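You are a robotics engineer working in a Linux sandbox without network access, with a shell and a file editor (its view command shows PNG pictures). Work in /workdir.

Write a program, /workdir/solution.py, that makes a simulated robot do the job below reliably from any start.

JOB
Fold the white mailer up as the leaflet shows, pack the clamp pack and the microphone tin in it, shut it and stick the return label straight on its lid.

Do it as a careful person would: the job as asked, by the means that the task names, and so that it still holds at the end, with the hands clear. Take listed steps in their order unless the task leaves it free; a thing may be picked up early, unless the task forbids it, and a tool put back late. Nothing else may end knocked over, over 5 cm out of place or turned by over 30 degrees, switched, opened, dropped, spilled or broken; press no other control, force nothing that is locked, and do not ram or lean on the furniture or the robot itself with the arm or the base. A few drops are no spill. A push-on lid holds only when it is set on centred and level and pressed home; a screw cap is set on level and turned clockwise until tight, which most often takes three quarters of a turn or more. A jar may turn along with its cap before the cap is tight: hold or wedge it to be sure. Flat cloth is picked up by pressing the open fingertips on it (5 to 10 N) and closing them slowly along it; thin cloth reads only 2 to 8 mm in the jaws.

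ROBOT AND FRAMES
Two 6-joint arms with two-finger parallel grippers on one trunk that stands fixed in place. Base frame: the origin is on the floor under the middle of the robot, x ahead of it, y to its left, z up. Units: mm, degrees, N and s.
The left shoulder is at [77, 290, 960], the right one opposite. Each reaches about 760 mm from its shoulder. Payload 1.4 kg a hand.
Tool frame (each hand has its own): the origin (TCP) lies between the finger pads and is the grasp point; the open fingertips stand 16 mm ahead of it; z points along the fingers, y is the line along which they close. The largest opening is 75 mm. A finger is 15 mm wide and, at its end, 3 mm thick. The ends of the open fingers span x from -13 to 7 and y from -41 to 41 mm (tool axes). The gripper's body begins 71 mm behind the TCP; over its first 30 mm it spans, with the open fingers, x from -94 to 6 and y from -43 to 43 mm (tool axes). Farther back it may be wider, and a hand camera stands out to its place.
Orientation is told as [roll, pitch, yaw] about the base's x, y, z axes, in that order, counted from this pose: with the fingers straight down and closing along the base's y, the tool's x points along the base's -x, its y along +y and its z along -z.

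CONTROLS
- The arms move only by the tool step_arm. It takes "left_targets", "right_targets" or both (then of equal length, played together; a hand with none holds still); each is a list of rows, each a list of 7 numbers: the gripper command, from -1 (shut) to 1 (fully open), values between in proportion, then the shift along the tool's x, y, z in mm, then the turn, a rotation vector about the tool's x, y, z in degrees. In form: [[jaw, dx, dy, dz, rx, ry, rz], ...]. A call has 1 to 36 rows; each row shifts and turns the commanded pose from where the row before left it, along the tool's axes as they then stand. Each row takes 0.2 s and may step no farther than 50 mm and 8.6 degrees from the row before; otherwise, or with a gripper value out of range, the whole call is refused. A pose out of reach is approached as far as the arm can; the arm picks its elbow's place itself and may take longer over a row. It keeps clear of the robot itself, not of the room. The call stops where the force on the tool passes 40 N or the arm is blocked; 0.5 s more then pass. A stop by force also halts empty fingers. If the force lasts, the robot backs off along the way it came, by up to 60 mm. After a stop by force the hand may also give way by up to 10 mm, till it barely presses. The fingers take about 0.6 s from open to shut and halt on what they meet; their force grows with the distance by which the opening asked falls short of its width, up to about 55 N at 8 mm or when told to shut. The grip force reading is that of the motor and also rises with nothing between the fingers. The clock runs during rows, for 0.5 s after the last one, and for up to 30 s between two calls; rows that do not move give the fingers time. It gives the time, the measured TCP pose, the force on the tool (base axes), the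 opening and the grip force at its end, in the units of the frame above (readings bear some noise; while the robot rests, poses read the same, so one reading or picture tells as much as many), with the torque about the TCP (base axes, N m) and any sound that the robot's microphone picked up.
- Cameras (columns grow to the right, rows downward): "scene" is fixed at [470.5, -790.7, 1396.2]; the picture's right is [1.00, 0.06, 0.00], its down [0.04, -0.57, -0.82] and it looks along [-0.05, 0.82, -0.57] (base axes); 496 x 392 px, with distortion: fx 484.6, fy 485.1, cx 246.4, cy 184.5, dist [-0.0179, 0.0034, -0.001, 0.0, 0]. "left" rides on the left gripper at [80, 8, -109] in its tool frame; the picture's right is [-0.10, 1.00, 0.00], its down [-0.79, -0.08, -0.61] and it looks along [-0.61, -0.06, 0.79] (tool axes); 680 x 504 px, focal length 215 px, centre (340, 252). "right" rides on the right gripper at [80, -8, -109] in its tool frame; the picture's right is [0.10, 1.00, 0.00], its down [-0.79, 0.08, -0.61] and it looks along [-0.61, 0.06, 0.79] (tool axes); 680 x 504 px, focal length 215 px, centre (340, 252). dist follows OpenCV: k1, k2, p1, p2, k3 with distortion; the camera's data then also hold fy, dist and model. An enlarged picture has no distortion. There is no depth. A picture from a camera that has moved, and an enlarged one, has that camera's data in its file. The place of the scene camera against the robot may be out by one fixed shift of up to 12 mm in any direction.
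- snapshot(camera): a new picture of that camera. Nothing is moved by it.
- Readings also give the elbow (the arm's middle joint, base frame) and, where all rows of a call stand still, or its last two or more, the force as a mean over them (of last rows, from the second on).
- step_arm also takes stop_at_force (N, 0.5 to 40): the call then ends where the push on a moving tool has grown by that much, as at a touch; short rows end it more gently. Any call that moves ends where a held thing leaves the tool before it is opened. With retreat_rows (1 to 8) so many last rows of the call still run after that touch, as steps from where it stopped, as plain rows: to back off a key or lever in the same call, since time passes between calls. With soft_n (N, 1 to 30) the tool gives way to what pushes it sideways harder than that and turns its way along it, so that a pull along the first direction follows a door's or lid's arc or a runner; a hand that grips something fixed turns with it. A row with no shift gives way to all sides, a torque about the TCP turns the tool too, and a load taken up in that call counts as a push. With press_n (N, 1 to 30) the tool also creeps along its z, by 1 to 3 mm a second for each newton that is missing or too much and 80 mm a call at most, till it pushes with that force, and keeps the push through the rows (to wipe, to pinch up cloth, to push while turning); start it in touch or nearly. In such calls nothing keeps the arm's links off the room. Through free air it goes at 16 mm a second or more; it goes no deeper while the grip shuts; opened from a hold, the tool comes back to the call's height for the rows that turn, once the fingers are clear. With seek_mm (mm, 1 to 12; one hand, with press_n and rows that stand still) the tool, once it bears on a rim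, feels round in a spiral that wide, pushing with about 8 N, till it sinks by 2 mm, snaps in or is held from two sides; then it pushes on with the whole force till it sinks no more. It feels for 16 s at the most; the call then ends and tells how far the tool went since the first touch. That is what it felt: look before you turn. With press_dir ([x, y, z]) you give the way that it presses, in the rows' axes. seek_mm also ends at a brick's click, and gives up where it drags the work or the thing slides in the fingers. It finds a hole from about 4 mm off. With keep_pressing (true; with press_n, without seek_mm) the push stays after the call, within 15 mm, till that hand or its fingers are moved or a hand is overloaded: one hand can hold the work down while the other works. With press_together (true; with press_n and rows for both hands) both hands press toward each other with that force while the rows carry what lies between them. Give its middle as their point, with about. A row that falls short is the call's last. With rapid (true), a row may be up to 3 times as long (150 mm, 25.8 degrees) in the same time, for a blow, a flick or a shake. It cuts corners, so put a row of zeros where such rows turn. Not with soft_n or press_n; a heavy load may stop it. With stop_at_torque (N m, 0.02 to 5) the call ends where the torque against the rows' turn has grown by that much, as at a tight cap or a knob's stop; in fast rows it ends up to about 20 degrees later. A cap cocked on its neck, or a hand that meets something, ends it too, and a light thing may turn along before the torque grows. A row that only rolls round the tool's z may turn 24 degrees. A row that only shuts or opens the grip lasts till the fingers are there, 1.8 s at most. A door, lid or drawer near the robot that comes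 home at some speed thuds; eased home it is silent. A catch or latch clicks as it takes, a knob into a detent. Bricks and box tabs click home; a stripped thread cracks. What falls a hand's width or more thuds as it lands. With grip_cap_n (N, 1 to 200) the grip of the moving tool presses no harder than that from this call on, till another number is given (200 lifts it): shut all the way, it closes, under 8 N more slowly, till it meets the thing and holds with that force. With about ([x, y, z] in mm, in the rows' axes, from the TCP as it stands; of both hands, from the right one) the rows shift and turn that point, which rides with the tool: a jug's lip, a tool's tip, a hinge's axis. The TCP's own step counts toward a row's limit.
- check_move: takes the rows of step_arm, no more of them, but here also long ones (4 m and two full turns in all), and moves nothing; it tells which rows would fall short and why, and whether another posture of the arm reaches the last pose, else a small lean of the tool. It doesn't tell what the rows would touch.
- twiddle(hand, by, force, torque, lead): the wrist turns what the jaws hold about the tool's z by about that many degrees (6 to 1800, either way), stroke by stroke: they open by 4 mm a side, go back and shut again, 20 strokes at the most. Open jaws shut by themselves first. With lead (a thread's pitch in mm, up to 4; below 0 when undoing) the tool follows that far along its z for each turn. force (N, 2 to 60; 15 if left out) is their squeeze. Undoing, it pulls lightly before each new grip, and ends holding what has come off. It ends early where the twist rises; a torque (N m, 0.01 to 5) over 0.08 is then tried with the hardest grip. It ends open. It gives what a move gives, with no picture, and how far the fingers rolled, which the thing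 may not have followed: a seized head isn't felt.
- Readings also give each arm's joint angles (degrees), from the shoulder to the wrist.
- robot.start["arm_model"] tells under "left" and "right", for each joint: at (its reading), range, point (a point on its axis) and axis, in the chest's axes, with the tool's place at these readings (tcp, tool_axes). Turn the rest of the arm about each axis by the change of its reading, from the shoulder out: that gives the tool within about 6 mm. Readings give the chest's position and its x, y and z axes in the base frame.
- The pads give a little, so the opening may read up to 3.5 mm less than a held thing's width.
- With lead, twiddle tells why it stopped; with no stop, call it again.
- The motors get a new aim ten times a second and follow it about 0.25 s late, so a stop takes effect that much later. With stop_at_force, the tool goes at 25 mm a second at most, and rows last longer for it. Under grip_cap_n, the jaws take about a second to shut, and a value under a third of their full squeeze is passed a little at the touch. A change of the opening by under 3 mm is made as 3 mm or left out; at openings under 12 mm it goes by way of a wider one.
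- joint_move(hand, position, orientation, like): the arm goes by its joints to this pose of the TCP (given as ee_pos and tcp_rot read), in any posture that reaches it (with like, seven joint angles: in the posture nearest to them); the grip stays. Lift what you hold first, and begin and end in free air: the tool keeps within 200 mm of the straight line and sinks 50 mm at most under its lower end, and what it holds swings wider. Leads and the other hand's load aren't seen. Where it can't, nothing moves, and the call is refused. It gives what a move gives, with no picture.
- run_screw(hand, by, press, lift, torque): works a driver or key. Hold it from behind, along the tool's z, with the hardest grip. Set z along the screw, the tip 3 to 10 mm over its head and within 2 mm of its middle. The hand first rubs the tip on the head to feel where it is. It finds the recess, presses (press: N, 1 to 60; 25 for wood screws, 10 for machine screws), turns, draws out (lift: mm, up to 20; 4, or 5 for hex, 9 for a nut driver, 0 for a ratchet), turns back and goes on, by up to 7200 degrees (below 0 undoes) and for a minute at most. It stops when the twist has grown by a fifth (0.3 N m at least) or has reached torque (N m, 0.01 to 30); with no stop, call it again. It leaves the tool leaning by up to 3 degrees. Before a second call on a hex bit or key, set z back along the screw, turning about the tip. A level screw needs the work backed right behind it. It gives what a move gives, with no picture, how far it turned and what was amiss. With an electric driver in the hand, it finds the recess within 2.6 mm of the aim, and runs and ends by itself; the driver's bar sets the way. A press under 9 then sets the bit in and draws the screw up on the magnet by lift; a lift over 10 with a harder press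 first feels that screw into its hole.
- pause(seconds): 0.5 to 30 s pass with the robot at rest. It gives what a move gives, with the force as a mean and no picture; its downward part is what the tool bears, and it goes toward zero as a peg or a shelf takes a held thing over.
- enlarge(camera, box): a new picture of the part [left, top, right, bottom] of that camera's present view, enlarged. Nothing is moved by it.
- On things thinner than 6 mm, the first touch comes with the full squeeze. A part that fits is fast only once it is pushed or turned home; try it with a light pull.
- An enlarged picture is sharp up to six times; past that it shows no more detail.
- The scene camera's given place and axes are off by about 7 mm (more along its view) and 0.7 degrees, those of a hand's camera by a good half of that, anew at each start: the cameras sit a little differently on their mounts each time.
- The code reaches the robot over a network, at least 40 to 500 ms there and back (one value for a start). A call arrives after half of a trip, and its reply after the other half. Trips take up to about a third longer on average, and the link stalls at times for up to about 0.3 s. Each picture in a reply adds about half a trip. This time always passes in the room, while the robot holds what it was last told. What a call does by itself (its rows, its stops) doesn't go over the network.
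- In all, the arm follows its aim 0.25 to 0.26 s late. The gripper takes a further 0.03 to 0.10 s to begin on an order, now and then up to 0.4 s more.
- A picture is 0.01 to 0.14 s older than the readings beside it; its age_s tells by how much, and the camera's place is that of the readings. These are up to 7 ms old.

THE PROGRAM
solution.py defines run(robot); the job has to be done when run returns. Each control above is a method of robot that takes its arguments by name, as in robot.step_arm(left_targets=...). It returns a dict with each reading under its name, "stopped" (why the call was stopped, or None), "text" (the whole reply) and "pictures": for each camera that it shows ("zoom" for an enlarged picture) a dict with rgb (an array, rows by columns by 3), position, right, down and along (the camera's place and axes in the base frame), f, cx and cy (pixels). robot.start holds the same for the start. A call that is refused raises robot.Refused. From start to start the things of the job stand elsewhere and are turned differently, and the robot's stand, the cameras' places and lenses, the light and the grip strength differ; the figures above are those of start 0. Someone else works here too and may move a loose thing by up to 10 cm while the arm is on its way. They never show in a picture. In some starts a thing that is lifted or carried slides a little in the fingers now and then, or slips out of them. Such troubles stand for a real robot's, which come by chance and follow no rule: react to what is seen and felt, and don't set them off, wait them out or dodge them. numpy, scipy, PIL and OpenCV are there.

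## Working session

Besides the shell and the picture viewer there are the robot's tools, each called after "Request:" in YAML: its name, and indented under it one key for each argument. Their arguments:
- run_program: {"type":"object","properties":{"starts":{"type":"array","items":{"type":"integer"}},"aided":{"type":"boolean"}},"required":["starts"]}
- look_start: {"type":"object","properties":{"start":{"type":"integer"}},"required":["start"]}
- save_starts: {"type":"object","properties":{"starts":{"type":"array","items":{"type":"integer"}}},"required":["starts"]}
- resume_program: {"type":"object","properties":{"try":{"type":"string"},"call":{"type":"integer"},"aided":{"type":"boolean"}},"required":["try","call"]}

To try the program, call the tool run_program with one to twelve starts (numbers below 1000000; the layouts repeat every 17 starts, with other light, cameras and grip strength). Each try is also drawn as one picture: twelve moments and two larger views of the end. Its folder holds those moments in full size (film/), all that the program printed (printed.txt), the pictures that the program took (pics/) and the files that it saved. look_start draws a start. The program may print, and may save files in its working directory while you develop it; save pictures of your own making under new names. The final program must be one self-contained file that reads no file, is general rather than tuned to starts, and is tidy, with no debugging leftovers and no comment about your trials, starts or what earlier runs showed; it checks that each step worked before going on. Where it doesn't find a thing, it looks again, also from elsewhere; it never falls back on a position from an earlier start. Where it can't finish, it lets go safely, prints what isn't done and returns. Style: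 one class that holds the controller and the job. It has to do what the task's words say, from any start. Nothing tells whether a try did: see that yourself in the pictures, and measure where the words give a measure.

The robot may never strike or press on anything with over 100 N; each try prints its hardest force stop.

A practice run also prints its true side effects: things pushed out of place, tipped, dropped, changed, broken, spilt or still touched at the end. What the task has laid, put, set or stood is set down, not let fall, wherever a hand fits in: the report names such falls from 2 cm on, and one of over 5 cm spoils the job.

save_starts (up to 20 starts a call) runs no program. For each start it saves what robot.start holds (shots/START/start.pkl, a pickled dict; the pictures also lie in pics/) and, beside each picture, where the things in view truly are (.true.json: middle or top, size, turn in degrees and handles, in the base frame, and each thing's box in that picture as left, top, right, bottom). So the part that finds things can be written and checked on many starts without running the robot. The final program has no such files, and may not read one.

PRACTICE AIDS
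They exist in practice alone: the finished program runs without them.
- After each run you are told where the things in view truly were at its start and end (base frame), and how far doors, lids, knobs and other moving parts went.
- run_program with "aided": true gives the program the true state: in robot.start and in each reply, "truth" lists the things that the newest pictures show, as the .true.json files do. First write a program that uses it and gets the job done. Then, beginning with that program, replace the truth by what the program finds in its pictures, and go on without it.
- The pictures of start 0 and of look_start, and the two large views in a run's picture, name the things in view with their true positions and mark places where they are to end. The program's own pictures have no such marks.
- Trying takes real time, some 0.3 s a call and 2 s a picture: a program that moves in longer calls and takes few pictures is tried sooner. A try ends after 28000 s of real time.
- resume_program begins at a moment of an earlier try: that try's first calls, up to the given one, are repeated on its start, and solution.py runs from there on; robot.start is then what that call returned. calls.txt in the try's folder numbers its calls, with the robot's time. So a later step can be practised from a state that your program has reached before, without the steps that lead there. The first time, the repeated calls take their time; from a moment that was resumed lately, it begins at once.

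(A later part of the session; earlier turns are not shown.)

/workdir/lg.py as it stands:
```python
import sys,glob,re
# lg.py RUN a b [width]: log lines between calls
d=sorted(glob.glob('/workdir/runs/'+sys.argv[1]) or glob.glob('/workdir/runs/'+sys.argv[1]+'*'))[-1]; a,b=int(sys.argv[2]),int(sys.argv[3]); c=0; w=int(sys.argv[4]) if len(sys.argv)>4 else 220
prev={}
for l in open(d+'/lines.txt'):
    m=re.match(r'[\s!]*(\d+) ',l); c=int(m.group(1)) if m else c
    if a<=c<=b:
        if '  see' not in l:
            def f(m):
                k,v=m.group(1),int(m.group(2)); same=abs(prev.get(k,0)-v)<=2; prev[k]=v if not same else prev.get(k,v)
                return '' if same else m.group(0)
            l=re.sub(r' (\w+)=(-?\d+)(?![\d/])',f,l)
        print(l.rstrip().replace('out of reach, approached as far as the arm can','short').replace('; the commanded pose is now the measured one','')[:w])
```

```bash
cd /workdir; cat ll.sh; cat sumr.py; python3 sumr.py 093
```

```text
#!/bin/bash
# ll.sh RUN_startK [from-regex]: compact shut log
sed -n "/${2:-.}/,\$p" runs/$1*/lines.txt | sed -E 's/ F=[0-9]+ B=[0-9]+//; s/ (LFe|RFe|LBe|RBe|Lo|Ro|Lt|Rt|Li|Ri|Lw|Rw|B|F)=-?[0-9]+//g; /^ *[0-9]+    \. /s/ (lid|flap)=.*//' | cut -c1-${3:-150}
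import sys,glob,re
# sumr.py RUN : one compact report per start
for d in sorted(glob.glob('/workdir/runs/'+sys.argv[1]+'*'),key=lambda d:int(d.split('start')[-1])):
    try: L=open(d+'/lines.txt').read().split('\n')
    except Exception as e: print(d,'no log'); continue
    k=int(d.split('start')[-1]); out=[]; seq=[]; q=[]
    for l in L:
        m=re.match(r'\s*(\d+) > ([a-z ]+)@',l)
        if m: seq.append(''.join(w[0] for w in m.group(2).split()).upper() if ' ' in m.group(2).strip() else m.group(2).strip()); continue
        m=re.search(r'(\d+)   see q([\d.]+) moved (\d+) err (-?\d+),(-?\d+),(-?\d+)(.*)',l)
        if m:
            q.append(float(m.group(2))); bad=[x for x in re.findall(r'(\w+)=(-?\d+)/(-?\d+)',m.group(7)) if abs(int(x[1])-int(x[2]))>8]
            if max(abs(int(m.group(4))),abs(int(m.group(5))))>5 or abs(int(m.group(6)))>3 or bad: out.append(l.strip()[:110])
        elif re.search('trouble|STOP|ERR|thud|crack',l): out.append(re.sub(r' [LR]\(.*','',l.strip()).replace('out of reach, approached as far as the arm can','short').replace('; the commanded pose is now the measured one','')[:170])
        elif re.search('on lid|packed|held|dodge',l) and '!' not in l: out.append(l.strip()[:90])
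    print(f'== {k} (layout {k%17})',' '.join(seq),'| minq %.2f'%min(q or [0]),'| last call',([re.match(r'\s*(\d+) ',l).group(1) for l in L if re.match(r'\s*(\d+) ',l)] or ['?'])[-1])
    for o in out: print('   ',o)
== 138 (layout 2) front front RFE LFE LBE LBE RBE RBE back LO RO LW LW RW RW flap lid | minq 0.14 | last call 650
    dodge left 6
    packed clamp pack 0.69 [-11.4 -22.   20. ]
    packed microphone tin 0.83 [-2.4 19.6 20. ]
    564   see q0.24 moved 14 err -0,-7,1 lid=48/45 flap=112/112
    570   see q0.30 moved 20 err -7,-9,1 lid=55/54 flap=112/115
    572   see q0.34 moved 9 err -1,-0,1 lid=59/59 flap=103/115
    574   see q0.31 moved 14 err -0,-7,1 lid=66/63 flap=98/114
    576   see q0.35 moved 10 err 0,-2,2 lid=66/64 flap=98/111
    held 0.39 -70 37.99999999999939 -4.999999999999928 -1
    on lid 0.181 1.4460928
    on lid 0.179 1.3010535
== 140 (layout 4) front front RFE LFE LBE LBE RBE RBE back LO LO LO LO LO | minq 0.13 | last call 465
    334   see q0.18 moved 7 err -2,1,-0 Lo=81/90
    352   see q0.13 moved 3 err -2,-6,-0 B=90/89 Lo=60 Lt=95/52 Li=25
    358   see q0.27 moved 11 err -1,-8,0
    364   see q0.21 moved 7 err -2,3,-0 Lo=67/52
    379   see q0.21 moved 11 err -2,-1,-0 B=89/89 Lo=49 Lt=23/53 Li=94
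    385   see q0.23 moved 5 err -2,3,-1 Lo=74/47
    412   see q0.23 moved 5 err -1,1,-0 Lo=74/46
    439   see q0.21 moved 7 err -1,4,0 Lo=74/46
    461 trouble in roll_side: a pose is out of reach
    465 STOPPED a pose is out of reach F=89 B=92 RFe=97 RBe=85 Ro=11 Lt=51 Rt=1 Li=66 Rw=1 |box 6,-4,18 y-2 t11
== 146 (layout 10) front front front RFE LFE LBE LBE RBE RBE back | minq 0.20 | last call 402
    dodge left 3
    dodge right 3
    384   see q0.20 moved 24 err 7,1,0
    402 STOPPED a pose is out of reach B=88 LFe=89 RFe=96 RBe=86 Lo=90 Ro=5 Lt=85 Li=94 Lw=1 Rw=1 |box 2,3,2 y-1 t0
== 148 (layout 12) front front RFE LFE LBE LBE RBE RBE back LO RO LW LW RW RW flap lid | minq 0.20 | last call 662
    300   see q0.46 moved 7 err 4,-6,0
    packed clamp pack 0.73 [-12.5 -22.2  20. ]
    packed microphone tin 0.84 [-5.8 19.5 20. ]
    560   see q0.30 moved 15 err -6,-9,1 lid=52/53 flap=113/116
    562   see q0.30 moved 19 err -10,-8,1 lid=51/57 flap=111/114
    564   see q0.24 moved 7 err 0,-6,2 lid=52/61 flap=129/112
    568   see q0.36 moved 7 err -2,-1,1 lid=70/72 flap=95/105
    589 trouble in stick_label: a pose is out of reach
    on lid 0.001 6.5227675
    618 trouble in stick_label: stopped in row 1 (right hand): the force on the tool passed its limit at 40 N (the readings are from after the stop)
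    on lid 0.001 16.345093
    636 trouble in stick_label: a pose is out of reach
    on lid 0.001 8.856273
    650 trouble in stick_label: a pose is out of reach
    on lid 0.001 7.9705048
    662 STOPPED the label is not straight on the shut lid F=89 B=91 lid=91 flap=88 LFe=90 RFe=89 Lo=90 Ro=90 Lt=80 Rt=83 Li=99 Ri=96 Lw=91 Rw=91 |box -0,0,1 y-0 t0
== 149 (layout 13) front front RFE LFE LBE LBE RBE RBE back LO RO LW LW RW RW flap lid lid | minq 0.16 | last call 665
    packed clamp pack 0.75 [ -4.5 -16.1  20. ]
    packed microphone tin 0.63 [ 9.3 18.7 20. ]
    542   see q0.29 moved 6 err -2,0,-0 lid=43/42 flap=45/110
    542 trouble in shut: the flap does not go into the mailer
    586   see q0.31 moved 14 err -6,-12,2 lid=60/57 flap=104/110
    588   see q0.30 moved 7 err 1,-9,0 lid=65/59 flap=105/109
    590   see q0.31 moved 8 err -0,-9,1 lid=76/68 flap=101/105
    held 0.38 -70 38.000000000000014 -7.000000000000005 -1
    644   see q0.34 moved 10 err 1,-6,-0 lid=91
    on lid 0.193 1.3257794
    on lid 0.191 1.3399764
== 152 (layout 16) front front front RFE RFE RFE RFE | minq 0.37 | last call 353
    dodge right 3
    dodge right 3
    dodge right 15
    245 trouble in front_ear: right hand short: row 1 (row 1: the arm would meet the other arm; short by 28.0 mm and 0.0 degrees)
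    276 trouble in front_ear: right hand short: row 17 (row 17: the arm would meet the other arm; short by 13.0 mm and 0.0 degrees)
    306 trouble in front_ear: right hand short: row 17 (row 17: the arm would meet the other arm; short by 16.0 mm and 0.0 degrees)
    336 trouble in front_ear: right hand short: row 17 (row 17: the arm would meet the other arm; short by 15.0 mm and 0.0 degrees)
    353 STOPPED the right front ear is not folded F=82 LFe=-42 RFe=-42 |box 2,-1,2 y-1 t0
```

```bash
cd /workdir; cat dev/see.py dev/fit.py dev/things.py dev/devtools.py
```

```text
    # ---------------------------------------------------------------- the table from above

    def tones(self, picture):
        """The picture's colours as shares of the card's, and where it shows card and where wood."""
        rgb = cv2.GaussianBlur(picture['rgb'].astype(np.float32), (0, 0), 0.8) / self.white[picture['camera']]
        coolness = (rgb[..., 2] + 0.02) / (rgb[..., 0] + 0.02)
        return rgb, (rgb.min(2) > 0.5) & (coolness > 0.75), coolness < 0.55

    def from_above(self, picture, image, height=0.0):
        """What an image of this picture's size shows of each cell of the map, at a height above the table."""
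        return np.nan_to_num(self.sample(image.astype(np.float32), self.project(picture, MAP + height * UP)))

    @staticmethod
    def stencil(outline, size):
        """How much of each cell of a square lies inside an outline about its middle."""
        cells = np.zeros((8 * size + 4, 8 * size + 4), np.float32)
        cv2.fillPoly(cells, [np.round(4 * (outline[:, ::-1] + size) + 1.5).astype(np.int32)], 1)
        return cv2.resize(cells, None, fx=0.25, fy=0.25, interpolation=cv2.INTER_AREA)

    def find_blank(self, pictures):
        """Find the flat blank anywhere on the table; returns how well it matches, 1 being a perfect match."""
        votes = seen = 0
        for picture in pictures:
            _, card, wood = self.tones(picture)
            votes, seen = votes + self.from_above(picture, 1.0 * card - wood), seen + self.from_above(picture, card | wood)
        size, best = 100, -1.0
        votes = np.pad(votes / np.maximum(seen, 1), size)
        for yaw in range(-180, 180, 3):
            inside = self.stencil(OUTLINE @ turn(z=yaw)[:2, :2].T / CELL, size)
            around = cv2.dilate(inside, np.ones((21, 21), np.uint8)) - inside
            match = cv2.matchTemplate(votes, np.float32(inside / inside.sum() - around / around.sum()) / 2, cv2.TM_CCORR)
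            if match.max() > best:
                best, self.box_p, self.box_R = match.max(), MAP[np.unravel_index(match.argmax(), match.shape)], turn(z=yaw)
        return best

    def survey(self, pictures):
        """Map how far each spot of the table is from its edges and from other things than the flat blank."""
        blank = OUTLINE @ self.box_R[:2, :2].T + self.box_p[:2] - MAP[0, 0, :2]
        free = cv2.fillPoly(np.zeros(MAP.shape[:2], np.uint8), [np.int32(blank[:, ::-1] / CELL)], 1)
        free |= sum(self.from_above(picture, self.tones(picture)[2]) for picture in pictures) > 0.5
        free = cv2.morphologyEx(free, cv2.MORPH_CLOSE, np.ones((3, 3), np.uint8))
        _, parts, sizes, _ = cv2.connectedComponentsWithStats(1 - free)
        free[sizes[parts, cv2.CC_STAT_AREA] < 150] = 1
        _, parts, sizes, _ = cv2.connectedComponentsWithStats(cv2.morphologyEx(free, cv2.MORPH_OPEN, np.ones((19, 19), np.uint8)))
        free = parts == 1 + sizes[1:, cv2.CC_STAT_AREA].argmax()
        self.room = CELL * (distance_transform_edt(free) - distance_transform_edt(~free))

    def room_at(self, spots):
        cells = np.clip(np.round((spots - MAP[0, 0, :2]) / CELL).astype(int), 0, np.array(self.room.shape) - 1)
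        return self.room[cells[..., 0], cells[..., 1]]

    def place_for(self, x, y, back=261, left=206, right=206, hand=()):
        """The place nearest to (x, y) with room for the blank, as far as it extends to each side, and for a hand at these spots."""
        places = np.stack(np.meshgrid(np.arange(306, x + 70, CELL), y + np.arange(-75, 76, CELL)), -1).reshape(-1, 2)
        rim = self.rim_points(np.clip(OUTLINE, [-25, -right], [back, left]))[0]
        spots = np.vstack([rim, *hand])
        wanted = np.r_[np.where((np.abs(rim[:, 1]) > 100), 26, 12), [14] * len(hand)]
        cost = (np.maximum(wanted - self.room_at(places[:, None] + spots), 0) ** 2).sum(1) / 30
        cost += 0.15 * np.linalg.norm((places - [x, y]) * [1.5, 1], axis=1) + 0.5 * np.maximum(345 - places[:, 0], 0)
        return np.r_[places[cost.argmin()], TABLE]

    def route(self, target, swing):
        """Places and turns of the blank on the way to a target that keeps it clearest of other things."""
        yaw, rim = turn_of(self.box_R)[2], self.rim_points(OUTLINE)[0]
        s = np.linspace(0, 1, int(max(np.linalg.norm(target - self.box_p) / 8, abs(swing) / 3)) + 2)[:, None]
        routes = [[(self.box_p + [x, y, 0] * (target - self.box_p), turn(z=yaw - w * swing)) for x, y, w in s + s * (1 - s) * haste]
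                  for haste in product((0, 1, -1), repeat=3)]
        return min(routes, key=lambda route: sum(np.maximum(8 - self.room_at(p[:2] + rim @ R[:2, :2].T), 0).max() ** 2 for p, R in route))

    def locate_blank(self):
        """Find the flat blank from the parked hands, or else from farther out."""
        for x in (0, 120):
            for h in HANDS:
                p, R = self.park(h)
                self.go(h, (p + [x, 0, 0], turn(y=-x / 6) @ R), jaw=0, step=40, rest=1)
                self.anchor(h)
            match = self.find_blank([self.look(camera) for camera in (*HANDS, 'scene')])
            self.log('blank', match, self.box_p, turn_of(self.box_R)[2])
            if match > 0.45:
                return self.see([self.view(h) for h in HANDS]) if self.views else None
        raise RuntimeError('the blank is not to be seen')

    # ---------------------------------------------------------------- the mailer as it is folded

    def hangs_on(self, panel, other):
        return panel is not None and (panel == other or self.hangs_on(PANELS[panel][0], other))

    def frame(self, panel, angles):
        """The turn and shift that take a panel of the flat blank to its place at these crease angles."""
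        parent, crease, out, _ = PANELS[panel]
        if parent is None:
            return np.eye(3), np.zeros(3)
        R, t = self.frame(parent, angles)
        M, c = turn(*(angles.get(panel, 0) * np.cross(np.r_[out, 0], UP))), np.r_[crease, CARD / 2]
        return R @ M, t + R @ (c - M @ c)

    def blank_edges(self):
        """Points on the panels' edges: place, outward normal, panel, and the panel whose crease it is (0 for a cut edge)."""
        rows = []
        for k, (name, panel) in enumerate(PANELS.items()):
            for p, n in zip(*self.rim_points(np.array(panel[3]), 5)):
                creases = [j for j, (other, (parent, at, out, _)) in enumerate(PANELS.items())
                           if name in (other, parent) and abs(n @ out) > 0.9 and abs((p - at) @ out) < 2]
                rows.append((np.r_[p, CARD / 2], np.r_[n, 0], k, creases[0] if creases else 0))
        return [np.array(column) for column in zip(*rows)]

    def frames(self, angles):
        """The turns and shifts that take the panels of the flat blank to their places in the room."""
        turns, shifts = zip(*[self.frame(panel, angles) for panel in PANELS])
        return self.box_R @ np.array(turns), np.array(shifts) @ self.box_R.T + self.box_p

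    def edges(self, picture, angles):
        """The edges of the faces that a picture should show: places, directions across them, weights and panels."""
        flat, normal, panel, crease = self.rim
        turns, shifts = self.frames(angles)
        bend = np.radians([angles[name] for name in PANELS])[crease]
        P, out = np.einsum('nij,nj->ni', turns[panel], flat) + shifts[panel], np.einsum('nij,nj->ni', turns[panel], normal)
        face, ray = turns[panel, :, 2], P - picture['p']
        ray /= np.linalg.norm(ray, axis=1)[:, None]
        shown = ((crease == 0) | (np.abs(bend) > 0.5)) & (ray @ picture['R'][:, 2] > 0.2)
        for k, (M, t, (_, _, _, outline)) in enumerate(zip(turns, shifts, PANELS.values())):
            eye, Q = (picture['p'] - t) @ M - CARD / 2 * UP, (P - 2 * out - t) @ M - CARD / 2 * UP
            pierced = Q[:, :2] + (eye[:2] - Q[:, :2]) * (Q[:, 2:] / (Q[:, 2:] - eye[2]))
            sides = (np.roll(outline, -1, 0) - outline) @ [[0, -1], [1, 0]]
            shown &= ~((Q[:, 2] * np.sign(eye[2]) < -0.3) & (pierced @ sides.T < (sides * outline).sum(1)).all(1))
        toward = -np.sign((face * ray).sum(1))[:, None] * CARD / 2
        P = P + toward * (face - out * np.tan(np.clip(bend, -1.6, 1.6) / 2)[:, None])
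        across = np.cross(np.cross(face, out), ray)
        weight = np.linalg.norm(across, axis=1) + 1e-9
        across *= (np.sign((across * out).sum(1)) / weight)[:, None]
        weight *= np.minimum(np.abs((face * ray).sum(1)) / 0.3, 1)
        return P[shown], across[shown], weight[shown], panel[shown]

    def contrast(self, picture, P, across, reach):
        """How much each edge point looks like an edge of card at each offset across it, and whether it is in sight."""
        offsets = np.arange(-reach - 1.5, reach + 1.51, 0.5)
        strip = self.sample(picture['tones'], self.project(picture, P[:, None] + offsets[:, None] * across[:, None]))
        level, card, dark = np.moveaxis(np.nan_to_num(strip), 2, 0)
        step = np.abs(np.nan_to_num(strip[:, 1:-5, 0] - strip[:, 5:-1, 0]))
        middle = len(offsets) // 2
        sight = np.isfinite(strip[:, middle, 0]) * (1 - dark[:, middle - 4])
        return offsets[3:-3], step / (step + 0.15) * card[:, :-6] * (1 - dark[:, 6:]), sight

    def agreement(self, pictures, angles, ignored=()):
        """The sum of the evidence for the edges that the pictures should show, and the number of those."""
        total = count = 0
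        for picture in pictures:
            P, across, weight, panel = self.edges(picture, angles)
            if len(P):
                _, edge, sight = self.contrast(picture, P, across, 1.5)
                weight = weight * sight * ~np.isin(panel, ignored)
                total, count = total + weight @ (edge.max(1) - 0.35), count + weight.sum()
        return total, count

    def refine(self, pictures, reaches, loose, ignored):
        """Fit the mailer's place and creases, and the cameras' poses within their play, to the edges in the pictures."""
        names = list(PANELS)
        doubt = np.r_[30, 30, 15, [20 if name in loose else 3 for name in names], ([2.5] * 3 + [0.6] * 3) * len(pictures)]
        moved = np.zeros(len(doubt))
        for reach in reaches:
            turns, shifts = self.frames(self.angle)
            rows, misses, weights = [np.zeros((0, len(doubt)))], [[]], [[]]
            for i, picture in enumerate(pictures):
                P, across, weight, panel = self.edges(picture, self.angle)
                if not len(P):
                    continue
                offsets, edge, _ = self.contrast(picture, P, across, reach)
                peak = (edge >= np.roll(edge, 1, 1)) & (edge >= np.roll(edge, -1, 1)) & (np.abs(offsets) < reach)
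                edge = edge * peak * np.exp(-0.5 * (offsets / reach) ** 2)
                J = np.zeros((len(P), len(doubt)))
                J[:, :2], J[:, 2] = across[:, :2], np.radians(np.cross(P - self.box_p, across)[:, 2])
                for k, (_, crease, out, _) in enumerate(PANELS.values()):
                    moment = np.cross(P - turns[k] @ np.r_[crease, CARD / 2] - shifts[k], across)
                    J[:, 3 + k] = np.radians(moment @ turns[k] @ np.cross(np.r_[out, 0], UP)) * self.carries[k, panel]
                J[:, 3 + len(names) + 6 * i:][:, :6] = -np.c_[across, np.radians(np.cross(P - picture['p'], across))]
                rows.append(J)
                misses.append(offsets[edge.argmax(1)])
                weights.append(weight * np.maximum(edge.max(1) - 0.2, 0) * ~np.isin(panel, ignored))
            J, miss, weight, step = np.vstack(rows), np.concatenate(misses), np.concatenate(weights), 0 * moved
            for scale in (reach, reach / 2, reach / 4, reach / 4):
                w = weight / (1 + ((miss - J @ step) / scale) ** 2) / max(1, reach / 2) ** 2
                step = np.linalg.solve(J.T @ (J * w[:, None]) + np.diag(doubt ** -2), J.T @ (w * miss) - moved / doubt ** 2)
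            moved += step
            self.box_p, self.box_R = self.box_p + np.r_[step[:2], 0], turn(z=step[2]) @ self.box_R
            self.angle = {name: self.angle[name] + d for name, d in zip(names, step[3:])}
            for picture, d in zip(pictures, step[3 + len(names):].reshape(-1, 6)):
                picture['p'], picture['R'] = picture['p'] + d[:3], turn(*d[3:]) @ picture['R']

    def beyond(self, panels):
        """The numbers of these panels and of all that hang on them."""
        return np.flatnonzero(self.carries[[list(PANELS).index(panel) for panel in panels]].any(0))

    def likeliest(self, pictures, angles, panels, play):
        """The sets of angles that agree best with the pictures when these panels are turned by up to `play`, with their scores."""
        panel, *rest = panels
        tried = [{**angles, panel: a} for a in range(-60 if 'ear' in panel else -15, 160 if panel == 'flap' else 109, 3)
                 if abs(a - angles[panel]) <= play]
        scores = np.array([self.agreement(pictures, trial, self.beyond(rest))[0] for trial in tried])
        peaks = [k for k in np.argsort(-scores) if scores[k] == scores[max(k - 4, 0):k + 5].max()]
        if not rest:
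            return [(scores[k], tried[k]) for k in peaks[:2]]
        found = [self.likeliest(pictures, tried[k], rest, play)[0] for k in peaks[:3 if self.hangs_on(rest[0], panel) else 1]]
        return sorted(found, key=itemgetter(0), reverse=True)

    def fit(self, pictures, doubtful, play, box_p, box_R, coarse=(20, 14, 10, 6, 4, 3)):
        """Fit the mailer's place and the doubtful panels to the pictures, from this pose; returns the agreement and the outcome."""
        known, outcomes = (self.box_p, self.box_R, self.angle), []
        pictures, self.box_p, self.box_R = [dict(picture) for picture in pictures], box_p, box_R
        self.refine(pictures, coarse, (), self.beyond(doubtful))
        place = self.box_p, self.box_R
        for _, self.angle in self.likeliest(pictures, self.angle, doubtful, play) if doubtful else [(0, self.angle)]:
            views, (self.box_p, self.box_R) = [dict(picture) for picture in pictures], place
            for reaches in ((5, 3, 2, 2), (12, 8, 5, 3, 2, 2))[:1 + bool(doubtful)]:
                self.refine(views, reaches, doubtful, ())
                total, count = self.agreement(views, self.angle)
                angles = {**known[2], **{panel: self.angle[panel] for panel in ('front', 'back', *doubtful)}}
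                outcomes.append((total, total / max(count, 30), self.box_p, self.box_R, angles))
        self.box_p, self.box_R, self.angle = known
        return max(outcomes, key=itemgetter(0))[1:]

    def search(self, pictures, doubtful):
        """Poses all round the mailer's last one that put its edges between card and wood, the best first."""
        shifts = np.stack(np.meshgrid(np.arange(-130, 131, 10), np.arange(-130, 131, 10), 0), -1).reshape(-1, 1, 3)
        views = [(picture, np.float32(self.tones(picture)[2]), *self.edges(picture, self.angle)) for picture in pictures]
        found = []
        for yaw in range(-48, 49, 6):
            score = np.zeros(len(shifts))
            for (picture, wood, P, across, weight, panel), (offset, worth) in product(views, ((-6, -2), (6, 1))):
                if len(P):
                    places = (P + offset * across - self.box_p) @ turn(z=yaw).T + self.box_p + shifts
                    seen = np.nan_to_num(self.sample(wood, self.project(picture, places)), nan=0.5)
                    score += worth * seen @ (weight * ~np.isin(panel, self.beyond(doubtful)))
            found.append((score.max(), self.box_p + shifts[score.argmax(), 0], turn(z=yaw) @ self.box_R))
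        return [pose[1:] for pose in sorted(found, key=lambda pose: -pose[0])[:4]]

    def look_at(self, hand, points, margin):
        """A picture that is enlarged to these points and a margin round them, as far as they are in view."""
        view = dict(self.lens[hand])
        view['p'], view['R'] = self.camera(hand)
        size = view['size']
        uv = np.clip(self.project(view, np.vstack([points + margin * way for way in np.r_[np.eye(3), -np.eye(3)]])), 0, size)
        half = size / 2 * np.clip((np.ptp(uv, axis=0) / size).max(), 0.2, 1)
        middle = np.clip((uv.min(0) + uv.max(0)) / 2, half, size - half)
        return self.look(hand, np.r_[middle - half, middle + half])

    def view(self, hand, margin=20.0):
        """A picture of the mailer, with its brightness and how much each pixel looks like card and like a gripper."""
        corners = [np.c_[panel[3], np.zeros(len(panel[3]))] @ R.T + t for panel, R, t in zip(PANELS.values(), *self.frames(self.angle))]
        picture = self.look_at(hand, np.vstack(corners), margin)
        rgb = self.tones(picture)[0]
        cool, bright = np.clip(((rgb[..., 2] + 0.02) / (rgb[..., 0] + 0.02) - 0.55) / 0.2, 0, 1), np.clip((rgb[..., 0] - 0.2) / 0.08, 0, 1)
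        picture['tones'] = np.dstack([np.log(rgb[..., 2] + 0.1), cool * bright, cv2.erode(cool * (1 - bright), np.ones((5, 5)))])
        return picture

    def see(self, pictures, *doubtful, play=180):
        """Take the mailer's place and the angles of the doubtful panels from these views, or else from wider ones."""
        start = doubtful, play, self.box_p, self.box_R
        best = self.fit(pictures, *start)
        if len(pictures) == 1 or best[0] < 0.3:
            best = max(best, self.fit(pictures, *start, coarse=()), key=itemgetter(0))
        if best[0] < 0.2:
            self.log('   poor fit %.2f' % best[0])
            wide = [self.view(h, 150) for h in HANDS if any(picture['camera'] == h for picture in pictures)]
            other = max((self.fit(wide, doubtful, play, *pose) for pose in self.search(wide, doubtful)), key=itemgetter(0))
            best = other if other[0] > best[0] + 0.05 else best
        self.quality = best[0]  # dev
        if best[0] < 0.06:
            raise RuntimeError('the mailer does not look as it should')
        self.box_p, self.box_R, self.angle = best[1:]

    def confirm(self, *hands):
        """Make sure, just before the mailer is touched, that it still lies where it was seen."""
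        p, R = self.box_p, self.box_R
        self.see([self.view(h) for h in hands])
        if np.linalg.norm(self.box_p - p) > 10 or abs(turn_of(R.T @ self.box_R)[2]) > 5:
            raise RuntimeError('the mailer has been moved')

    # ---------------------------------------------------------------- the things and the label

    def match(self, picture, name, origin, extent, cell, yaws, axes=np.eye(3)):
        """Find a thing's outline on a plane, within `extent` of its origin; returns the score, the middle and the turn."""
        outline, tint = THINGS[name]
        size = int((np.linalg.norm(outline, axis=1).max() + 10) / cell)
        steps = cell * np.arange(-size - extent // cell, size + extent // cell + 1)
        grid = origin + steps[:, None, None] * axes[:, 0] + steps[:, None] * axes[:, 1]
        rgb = self.sample(self.tones(picture)[0], self.project(picture, grid))

        def directions(image):
            along, across = np.gradient(cv2.GaussianBlur(image, (0, 0), 0.8), axis=(0, 1))
            return (along + 1j * across) ** 2

        slope = np.nan_to_num(directions(np.log(rgb + 0.1)))
        slope = slope.sum(2) / (np.abs(slope).sum(2) + 0.003)
        features = np.nan_to_num(np.dstack([slope.real, slope.imag, np.clip(rgb @ tint, 0, 1)])).astype(np.float32)
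        best = (-1.0, origin, 0.0)
        for yaw in yaws:
            inside = self.stencil(outline @ turn(z=yaw)[:2, :2].T / cell, size)
            around = cv2.dilate(inside, np.ones((2 * int(4 / cell) + 1,) * 2)) - inside
            rim = directions(inside) / np.abs(directions(inside)).sum()
            pattern = np.dstack([rim.real, rim.imag, inside / inside.sum() - 0.7 * around / around.sum()]).astype(np.float32)
            scores = cv2.matchTemplate(features, pattern, cv2.TM_CCORR) / 2
            if scores.max() > best[0]:
                best = scores.max(), grid[size:, size:][np.unravel_index(scores.argmax(), scores.shape)], yaw
        return best

    def find(self, hand, name, top):
        """Look for a thing from above, from one place after another; returns the middle of its top, its turn and the picture."""
        for x, y, lean in ((400, 310, 20), (490, 310, 32), (310, 330, 8), (430, 420, 22), (420, 235, 26)):
            self.go(hand, (np.array([x, SIDE[hand] * y, top + 135]), turn(y=-lean) @ DOWN), jaw=0, rest=1)
            picture = self.look(hand)
            score, p, yaw = self.match(picture, name, np.array([440, SIDE[hand] * 260, top]), 290, 2, range(0, 180, 4))
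            self.log('   find', name, '%.2f' % score, p, yaw)
            if score > 0.6:
                return p, yaw, picture
        raise RuntimeError('the %s is not to be seen' % name)

    def refind(self, hand, name, p, yaw):
        """The place of a thing, and by how much its turn was misjudged, from a hand that is about to take it."""
        score, near, turned = self.match(self.look_at(hand, p, 75), name, p, 20, 1, yaw + np.arange(-10, 11))
        self.log('   refind', '%.2f' % score, near - p, turned - yaw)
        if score < 0.5 or np.linalg.norm(near - p) > 15:
            raise RuntimeError('the %s has been moved' % name)
        return near, turned - yaw

    def find_label(self, hand):
        """The middle of the label and its turn, counted along it toward the feeder, which is cooler in colour than the table."""
        p, yaw, picture = self.find(hand, 'return label', LABEL_TOP)
        patch = np.stack(np.meshgrid(np.linspace(65, 95, 5), np.linspace(-40, 40, 9), 0), -1)[:, :, 0]

        def warmth(angle):
            rgb = np.nan_to_num(self.sample(self.tones(picture)[0], self.project(picture, p + patch @ turn(z=angle).T)))
            return np.mean((rgb[..., 0] - rgb[..., 2]) / (rgb[..., 0] + rgb[..., 2] + 0.05))

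        self.log('   warmth', warmth(yaw), warmth(yaw - 180))
        return p, min((yaw, yaw - 180), key=warmth)

    def is_packed(self, name, pictures):
        score, p, _ = max((self.match(picture, name, self.at(0, 0, 20), 60, 1.5, range(0, 180, 6)) for picture in pictures),
                          key=lambda found: found[0])
        self.log('   packed', name, '%.2f' % score, self.local(p))
        return score > 0.42 and (np.abs(self.local(p)[:2]) < (35, 60)).all()

import pickle, base64, zlib, time
np.set_printoptions(precision=1, suppress=True, linewidth=200)
SHORT={'front':'F','back':'B','lid':'lid','flap':'flap','left front ear':'LFe','right front ear':'RFe','left back ear':'LBe','right back ear':'RBe','left outer':'Lo','right outer':'Ro','left top':'Lt','right top':'Rt','left inner':'Li','right inner':'Ri','left wing':'Lw','right wing':'Rw'}
HIST=[]; SEES=[]; MATCHES=[]; SNAP={}; PICS=[]; LINES=[]
def plain(k): return k.replace('white mailer ','').replace(' wall top',' top').replace(' wall','').replace('tuck ','').replace('lid wing','wing')
class Dev(MailerJob):
    quality=0
    def __init__(s, robot):
        s.ncall=0; s.tag=''; s.known={}
        class W:
            def __getattr__(w, n):
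                a=getattr(robot,n)
                if n in ('start','Refused'): return a
                def f(**k):
                    s.ncall+=1; r=a(**k)
                    if r.get('truth') is not None: s.truth=r['truth']
                    for line in r['text'].split('\n'):
                        if n!='check_move' and any(x in line for x in ('sound','heard','click','stopped','reach','thud')): s.log('   !',s.ncall,line[:130])
                    return r
                return f
        st=dict(robot.start)
        if 'arm_model' not in st or 'left' not in st.get('pictures',{}) or st['time']>0:
            s.robot=W(); s.state=st; s.truth=st.get('truth'); return
        super().__init__(W()); s.truth=st.get('truth')
    def log(s,*a): LINES.append(' '.join(str(x) for x in a))
    def on_look(s, camera, picture, reply):
        pic={k:v for k,v in picture.items() if k!='rgb'}; pic['jpg']=cv2.imencode('.jpg',picture['rgb'][...,::-1],[cv2.IMWRITE_JPEG_QUALITY,96,cv2.IMWRITE_JPEG_SAMPLING_FACTOR,cv2.IMWRITE_JPEG_SAMPLING_FACTOR_444])[1]
        import sys as _s; f=_s._getframe(); names=[]
        while f: names.append(f.f_code.co_name); f=f.f_back
        s.tag=' '.join([n for n in names if n not in ('on_look','look','look_at','view','<listcomp>','<genexpr>')][:2][::-1])
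        PICS.append(dict(tag=s.tag,call=s.ncall,cam=camera,pic=pic,truth=reply.get('truth'),box=(s.box_p,s.box_R),tips={h:s.tip(h) for h in HANDS},jaw={h:s.state[h+'_grip_width'] for h in HANDS},q={h:s.joints(h) for h in HANDS},ang=dict(s.angle),gauge=getattr(s,'gauge',None),grips=list(s.grips)))
    def move(s,*a,**k):
        try: super().move(*a,**k)
        finally:
            s.snap(); HIST.append(dict(call=s.ncall,r=None,cmd=dict(s.command),goal=dict(s.goal),state={k:v for k,v in s.state.items() if k not in ('pictures','truth')}))
    def T(s): return {plain(t['name']):t for t in s.truth or []}
    def ang(s):
        T=s.T(); o=' '.join(f"{v}={T[k]['now']:.0f}" for k,v in SHORT.items() if k in T and abs(T[k]['now'])>0.6)
        if 'white mailer' in T: c,y,t=s.true_box(); c=s.local(c); o+=f" |box {c[0]:.0f},{c[1]:.0f},{c[2]:.0f} y{(y-turn_of(s.box_R)[2]+90)%180-90:.0f} t{t}"
        return o
    def say(s, tag, *hands):
        o=f'{s.ncall:3d} {tag}'
        for h in hands:
            f=lambda a,d=0:','.join(f'{x:.{d}f}' for x in a); t=s.local(s.tip(h)[0])
            o+=f" {h[0].upper()}({f(t)}) d({f(s.local(s.goal[h][0])-t)}) r({f(s.box_R.T@turn_of(s.goal[h][1]@s.tip(h)[1].T))}) F({f(s.box_R.T@s.force(h))}) w{s.state[h+'_grip_width']:.0f}"
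        if tag[0]=='>': o+=f' @{s.box_p[0]:.0f},{s.box_p[1]:.0f},{turn_of(s.box_R)[2]:.0f}'
        s.log(o,s.ang()); s.snap()
    def zoom(s, P, half, cam='scene'): return s.look_at(cam,P,half) if cam!='scene' else s.look('scene')
    def gauged(s,p): g=getattr(s,'gauge',(0,A(0,0,0))); return turn(z=g[0])@np.array(p,float)+g[1]
    def true_box(s):
        m=s.T()['white mailer']; return s.gauged(m['centre']),m['yaw']+90+getattr(s,'gauge',(0,))[0],m['tilt']
    def calibrate(s):
        super().calibrate(); T={}
        for p in PICS[-3:]: T.update({t['name']:t for t in p['truth'] or []})
        if 'white mailer' in T:
            m=T['white mailer']; d=(turn_of(s.box_R)[2]-m['yaw']-90+90)%180-90; s.gauge=(d,np.r_[(s.box_p-turn(z=d)@np.array(m['centre']))[:2],0]); s.log('gauge %.1f'%d,s.box_p[:2]-m['centre'][:2])
        s.roomz=zlib.compress(np.clip(s.room,-99,99).astype(np.int8).tobytes()); s.snap()
    def gather(s,n):
        T={}
        for p in PICS[-n:]: T.update({plain(t['name']):t for t in p['truth'] or []})
        s.truth=list(T.values()) or s.truth
    def see(s,pictures,*doubtful,play=180):
        n=len(pictures); SEES.append(dict(pics=list(range(len(PICS)-n,len(PICS))),doubt=doubtful,play=play,box=(s.box_p,s.box_R),ang=dict(s.angle))); s.gather(n); p0=s.box_p
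        try: super().see(pictures,*doubtful,play=play)
        finally:
            T=s.T(); e=''
            if 'white mailer' in T: c,y,t=s.true_box(); c=s.local(c); e=f"err {c[0]:.0f},{c[1]:.0f},{(y-turn_of(s.box_R)[2]+90)%180-90:.0f}"
            s.log(f"{s.ncall:3d}   see q{s.quality:.2f} moved {np.linalg.norm(s.box_p-p0):.0f} {e}",' '.join(f"{SHORT[k]}={s.angle[k]:.0f}"+(f"/{T[k]['now']:.0f}" if k in T else '') for k in doubtful)); s.snap()
    def match(s,picture,name,*a):
        r=super().match(picture,name,*a); k=[i for i,p in enumerate(PICS) if p['pic']['p'] is picture['p']]
        MATCHES.append((k[-1] if k else None,name,a,r)); t=k and {t['name']:t for t in PICS[k[-1]]['truth'] or []}.get(name)
        if t: s.log(f"{s.ncall:3d}   match {name} {r[0]:.2f} err",s.box_R.T@(r[1]-s.gauged(t['centre'])),'true yaw %.0f tilt %.0f'%(t['yaw']+s.gauge[0]-turn_of(s.box_R)[2],t['tilt']))
        return r
    def force(s,h): return np.array(s.state[h+'_ft_force'])
    def snap(s):
        d={k:v for k,v in s.__dict__.items() if k not in ('robot','state','truth','views','room','roomz','rim','carries')}
        d['grips']={h:getattr(b,'__name__','by_ear') for h,b in s.grips.items()}
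        d['state']={k:v for k,v in s.state.items() if k not in ('pictures','truth','arm_model')}
        SNAP[s.ncall]=(zlib.compress(pickle.dumps(d)),getattr(s,'roomz',None))
    def restore(s,mark):
        d,s.roomz=mark; s.__dict__.update(pickle.loads(zlib.decompress(d))); s.views=[]; s.rim=s.blank_edges(); s.carries=np.array([[s.hangs_on(b,a) for b in PANELS] for a in PANELS])
        s.grips={h:getattr(s,b) for h,b in s.grips.items()}
        if s.roomz: s.room=np.frombuffer(zlib.decompress(s.roomz),np.int8).reshape(MAP.shape[:2]).astype(float)
def run(robot):
    s=Dev(robot)
    try:
        if MARK: s.restore(pickle.loads(base64.b64decode(MARK)))
        experiment(s)
    except Exception as e:
        import traceback; s.log('ERR',e,[f'{f.name}:{f.lineno}' for f in traceback.extract_tb(e.__traceback__)][2:])
    finally:
        pickle.dump((PICS,s.white,SEES,MATCHES),open('log.pkl','wb')); pickle.dump(SNAP,open('snap.pkl','wb')); pickle.dump((HIST,s.arm),open('hist.pkl','wb')); open('lines.txt','w').write('\n'.join(LINES)+'\n')
def sd(a): return np.sin(np.radians(a))
def cd(a): return np.cos(np.radians(a))
A=lambda *a: np.array(a,float)
```

```bash
cd /workdir; python3 lg.py 093_start140 300 470 210
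```

```text
301 carried L(-53,39,34) d(-5,6,-1) r(0,1,0) F(4,-1,0) w3 F=89 LFe=97 RFe=98 LBe=93 Lo=4 Ro=4 |box 1,2,3 y-1 t1
303   see q0.44 moved 4 err 3,-1,-1
308   see q0.43 moved 2 err 2,-2,-1 B=-1/-0
312 gripped R(85,-81,30) d(-3,0,-5) r(-0,0,-0) F(-2,-2,1) w2 RBe=88 |box 0,-1,2 y-1 t0
313 lifted R(45,-81,44) d(0,1,-5) r(0,-0,-0) F(-3,-2,8) w2 B=60 |box 0,-0,1 y0 t0
317 gripped R(68,-80,39) d(-1,-0,-3) r(0,0,-0) F(0,-0,1) w2 B=24 |box 1,-0,1 y0 t0
318 swung R(31,-81,34) d(-0,-0,-1) r(0,-0,0) F(0,1,3) w2 B=81 |box 1,-0,1 y0 t0
324   see q0.28 moved 4 err -1,-3,-0 B=82/81
324 > back @352,-1,0 |box -1,-3,2 y-0 t0
325 carried R(28,-84,35) d(3,-2,-1) r(-0,-0,-0) F(-1,-0,2) w2 |box -3,-1,2 y-1 t0
327   see q0.35 moved 2 err -1,-3,-1
328 tilted R(25,-91,30) d(0,3,1) r(2,-0,0) F(0,-0,6) w2 B=90 Ro=11 |box 1,-5,18 y-1 t11
329 under L(-14,181,27) d(-2,1,-5) r(0,1,0) F(1,2,0) w0 |box 1,-5,18 y-1 t12
330 down L(-18,172,28) d(2,3,0) r(1,-1,0) F(2,2,-2) w0 B=82 Lo=18 Ro=5 Lt=7 Li=6 |box 2,-3,2 y0 t1
332 a L(-19,74,101) d(3,3,-2) r(0,-0,1) F(2,1,1) w10 B=88 RBe=93 Lo=90 |box -3,-6,1 y3 t0
   poor fit 0.18
334   see q0.18 moved 7 err -2,1,-0 Lo=81/90
335 b L(-15,65,64) d(6,3,-3) r(0,-1,1) F(-1,5,4) w65 RBe=96 Lt=36 Li=14 |box -6,-3,1 y3 t0
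336 d L(-17,68,44) d(8,4,4) r(1,-2,0) F(-1,1,1) w31 Lt=98 |box -7,-5,1 y4 t0
337 f L(-11,68,29) d(2,3,-6) r(1,0,-1) F(-2,4,3) w32 LFe=94 Li=58 |box -6,-5,1 y4 t0
   ! 338 stopped in row 14 (left hand): the held thing left the tool
339 i L(1,73,29) d(-10,8,-6) r(2,2,-2) F(3,-2,0) w9 LFe=90 LBe=90 Lt=70 Li=110 |box -0,-6,1 y-0 t0
340 j L(-0,76,28) d(-9,4,-4) r(-1,2,1) F(4,-6,7) w9 |box -1,-5,1 y-0 t0
341 squeezed L(-2,76,30) d(-7,4,-6) r(1,2,0) F(-1,1,0) w9 |box -2,-4,2 y1 t0
342 open L(-3,74,29) d(-6,6,-5) r(1,1,1) F(1,-0,0) w30 Li=91 |box -2,-4,1 y1 t0
345 pressed L(-12,68,58) d(3,-2,2) r(-1,-1,1) F(0,-1,11) w0 Lo=52 Lt=52 Li=68 |box -2,-3,1 y1 t0
   poor fit 0.13
352   see q0.13 moved 3 err -2,-6,-0 B=90/89 Lo=60 Lt=95/52 Li=25
352 > left outer @384,-9,4 |box -2,-6,1 y-0 t0
356 carried R(22,-84,33) d(-14,-5,-12) r(-1,3,-0) F(3,0,2) w2 B=85 RBe=93 |box -11,-8,3 y4 t1
358   see q0.27 moved 11 err -1,-8,0
359 tilted R(23,-93,30) d(3,5,1) r(2,-0,-0) F(-1,1,6) w2 B=91 RBe=90 Ro=11 |box -4,-8,17 y1 t11
360 under L(-14,182,26) d(-2,-0,-3) r(0,1,-0) F(-1,1,2) w0 |box -3,-8,17 y1 t11
361 down L(-17,174,28) d(1,1,0) r(0,0,0) F(1,2,-2) w0 B=82 Ro=5 |box 1,-4,1 y-1 t0
363 a L(-21,76,99) d(5,1,-0) r(0,-0,1) F(-1,1,2) w10 B=88 |box 1,-4,1 y-1 t0
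364   see q0.21 moved 7 err -2,3,-0 Lo=67/52
365 b L(-9,56,89) d(0,12,-28) r(5,3,3) F(-4,5,9) w64 LFe=124 LBe=123 Lo=58 |box -0,2,1 y-0 t0
366 d L(-7,52,69) d(-2,20,-21) r(6,1,2) F(-3,3,11) w30 LFe=130 LBe=128 Lt=44 Li=76 |box -0,2,1 y-0 t0
367 f L(-8,45,58) d(-1,27,-35) r(5,2,2) F(-10,2,19) w33 LFe=136 LBe=134 Lo=62 Lt=39 Li=81 |box -0,2,1 y-1 t0
368 i L(-3,55,59) d(-6,26,-35) r(3,3,3) F(-7,-0,18) w11 |box -0,2,1 y-1 t0
369 j L(-4,56,58) d(-5,24,-34) r(4,3,2) F(-7,1,24) w11 |box -0,2,1 y-1 t0
370 squeezed L(-2,59,58) d(-7,21,-34) r(4,3,2) F(-8,4,18) w0 LFe=133 LBe=137 Lt=36 |box -0,2,1 y-1 t0
371 open L(8,49,61) d(-17,31,-37) r(6,5,1) F(-5,0,15) w30 LFe=97 RBe=84 |box 5,5,1 y-4 t0
374 pressed L(-11,68,55) d(2,-2,5) r(-1,-0,-0) F(2,-1,11) w0 LBe=93 Lo=46 Lt=53 Li=69 |box 5,6,1 y-4 t0
379   see q0.21 moved 11 err -2,-1,-0 B=89/89 Lo=49 Lt=23/53 Li=94
379 > left outer @391,-4,-1 |box -2,-1,1 y-0 t0
380 tilted R(24,-90,30) d(2,2,1) r(2,-1,-1) F(-2,1,5) w2 RBe=87 Ro=11 Li=66 |box -0,-2,18 y-0 t11
381 under L(-11,181,26) d(-5,1,-4) r(0,1,0) F(1,1,2) w0 |box -0,-2,18 y-0 t11
382 down L(-18,172,27) d(2,3,1) r(1,-1,0) F(2,1,-1) w0 B=82 Ro=5 |box 3,1,1 y-1 t0
384 a L(-18,75,100) d(2,2,-2) r(0,-0,1) F(0,1,2) w10 B=88 |box 3,1,1 y-1 t0
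385   see q0.23 moved 5 err -2,3,-1 Lo=74/47
386 b L(-9,57,89) d(0,11,-28) r(4,3,3) F(-4,6,10) w64 LFe=125 LBe=120 Lo=51 |box -2,2,1 y-1 t0
387 d L(-6,53,70) d(-3,19,-22) r(5,1,2) F(-4,2,11) w30 LFe=133 LBe=127 Lo=54 Lt=47 Li=74 |box -2,2,1 y-1 t0
388 f L(6,49,59) d(-15,23,-36) r(4,5,1) F(-7,2,16) w34 LFe=141 LBe=134 RBe=82 Lt=41 Li=80 |box 7,5,1 y-7 t0
389 i L(10,61,60) d(-19,20,-36) r(3,5,1) F(-6,-1,16) w11 |box 7,5,1 y-7 t0
390 j L(9,60,59) d(-18,20,-35) r(2,5,1) F(-6,0,22) w11 LBe=137 Lo=57 |box 7,5,1 y-7 t0
391 squeezed L(12,64,60) d(-21,16,-36) r(3,6,0) F(-6,4,15) w0 Lt=38 Li=83 |box 7,5,1 y-7 t0
392 open L(13,52,62) d(-22,28,-38) r(6,6,1) F(-7,2,12) w30 LFe=138 |box 7,5,1 y-7 t0
395 pressed L(-11,69,54) d(2,-3,6) r(-1,-1,-0) F(0,-0,11) w0 LFe=97 LBe=93 Lo=46 Lt=53 Li=69 |box 7,5,1 y-7 t0
   poor fit 0.14
401   see q0.26 moved 12 err 0,-4,-1 B=89/89 Lo=47 Lt=53/53 Li=65/66
401 > left outer @403,3,-7 Li=66 |box 0,-4,1 y-1 t0
404 carried R(24,-88,33) d(-9,-10,-9) r(-2,2,-0) F(3,2,0) w2 B=84 RBe=78 |box 10,4,2 y-10 t1
406   see q0.32 moved 11 err -1,-0,-0
407 tilted R(24,-90,30) d(2,2,1) r(2,0,-1) F(-1,-0,5) w2 B=91 RBe=86 Ro=11 |box 3,-3,17 y-2 t11
408 under L(-17,182,21) d(1,-0,1) r(0,-1,-0) F(1,2,1) w0 |box 3,-3,17 y-2 t11
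409 down L(-17,174,26) d(1,1,2) r(0,-1,-0) F(2,1,-2) w0 B=82 Ro=5 |box 4,-0,1 y-2 t0
411 a L(-21,73,98) d(5,3,1) r(1,-1,1) F(1,0,0) w10 B=89 |box 4,-0,2 y-2 t0
412   see q0.23 moved 5 err -1,1,-0 Lo=74/46
413 b L(-17,59,88) d(8,8,-26) r(5,1,3) F(-5,7,11) w64 LFe=125 LBe=124 Lo=51 |box -1,1,1 y-1 t0
414 d L(-12,54,69) d(3,18,-21) r(6,-0,2) F(-4,3,13) w30 LFe=136 LBe=133 Lt=48 Li=74 |box -1,1,1 y-1 t0
415 f L(10,54,58) d(-19,17,-36) r(3,5,1) F(-7,2,15) w33 LFe=140 LBe=139 RBe=77 Lo=55 Lt=45 |box 14,7,1 y-10 t0
416 i L(14,66,60) d(-23,15,-36) r(2,6,1) F(-5,1,14) w10 Li=77 |box 14,7,1 y-10 t0
417 j L(14,67,59) d(-23,14,-34) r(2,6,1) F(-5,-0,21) w10 |box 14,7,1 y-10 t0
418 squeezed L(16,69,60) d(-25,11,-36) r(2,6,0) F(-6,3,12) w0 LBe=136 Lt=42 |box 14,7,1 y-10 t0
419 open L(17,60,62) d(-26,20,-38) r(4,6,1) F(-6,0,12) w30 LFe=130 LBe=130 |box 14,7,1 y-10 t0
422 pressed L(-11,70,51) d(2,-4,9) r(-2,-1,-1) F(0,-1,10) w0 LFe=97 LBe=93 Lo=46 Lt=54 Li=68 |box 14,8,1 y-10 t0
427   see q0.24 moved 16 err 0,-1,0 B=90/90 Lo=46 Lt=57/54 Li=62/66
427 > left outer @422,1,-21 |box 0,-1,1 y0 t0
430 carried R(25,-88,33) d(-11,-10,-9) r(-2,2,-0) F(2,1,1) w2 B=84 RBe=65 |box 32,8,1 y-23 t0
   poor fit -0.07
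433   see q0.19 moved 34 err 2,-3,-1
434 tilted R(25,-91,30) d(1,3,1) r(2,1,-0) F(0,1,5) w2 B=92 RBe=87 Ro=11 |box 2,-4,17 y-2 t11
435 under L(-18,184,15) d(2,-2,8) r(-0,-1,-0) F(1,1,-0) w0 |box 2,-4,17 y-2 t11
436 down L(-20,173,23) d(4,2,5) r(0,-1,-0) F(3,3,-2) w0 B=83 Ro=5 |box 2,-2,1 y-1 t0
438 a L(-21,72,93) d(5,5,6) r(1,-2,1) F(3,2,-1) w10 B=89 |box 2,-2,1 y-1 t0
439   see q0.21 moved 7 err -1,4,0 Lo=74/46
440 b L(-13,62,87) d(4,5,-26) r(4,0,2) F(-5,4,9) w64 LFe=121 LBe=121 Lo=50 |box -1,3,1 y-1 t0
441 d L(-9,58,68) d(0,14,-20) r(5,0,1) F(-1,3,12) w30 LFe=130 LBe=129 Lo=53 Lt=51 Li=71 |box -1,3,1 y-1 t0
442 f L(7,58,58) d(-16,13,-35) r(2,4,1) F(-6,0,15) w33 LBe=132 RBe=81 Lt=47 Li=74 |box 10,9,1 y-7 t0
443 i L(14,71,60) d(-23,10,-37) r(1,6,1) F(-6,-1,13) w11 |box 12,10,1 y-8 t0
444 j L(13,71,59) d(-22,9,-34) r(1,5,1) F(-4,-1,19) w11 |box 12,10,1 y-8 t0
445 squeezed L(15,72,61) d(-24,8,-37) r(2,6,1) F(-7,1,13) w0 LFe=127 LBe=128 Lt=44 Li=77 |box 12,10,1 y-8 t0
446 open L(16,84,58) d(-25,-4,-34) r(-1,6,-1) F(-4,2,10) w30 LFe=106 LBe=106 Lo=50 Lt=56 Li=65 |box 12,10,1 y-8 t0
449 pressed L(-11,68,52) d(2,-2,8) r(-2,-1,-1) F(0,-0,10) w0 LFe=97 LBe=93 Lt=51 Li=70 |box 11,9,1 y-8 t0
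454   see q0.23 moved 15 err 0,-2,-1 B=90/90 Lo=51 Lt=54/51 Li=63/66
454 > left outer @438,4,-30 Li=66 |box 0,-2,1 y-1 t0
457 carried R(24,-87,33) d(-13,-13,-10) r(-3,3,-0) F(2,3,1) w2 B=84 RBe=57 |box 45,12,2 y-31 t0
   poor fit -0.08
460   see q0.18 moved 45 err 5,-2,-1
461 tilted R(26,-92,30) d(-1,5,1) r(2,1,-1) F(-1,2,4) w2 B=92 RBe=85 Ro=11 |box 6,-4,18 y-2 t11
461 trouble in roll_side: a pose is out of reach L(-144,138,129) d(-0,3,6) r(0,-1,1) F(3,1,0) w0 R(26,-92,30) d(-1,5,1) r(2,1,-1) F(-1,2,4) w2 |box 6,-4,18 y-2 t11
465 STOPPED a pose is out of reach |box 6,-4,18 y-2 t11
```

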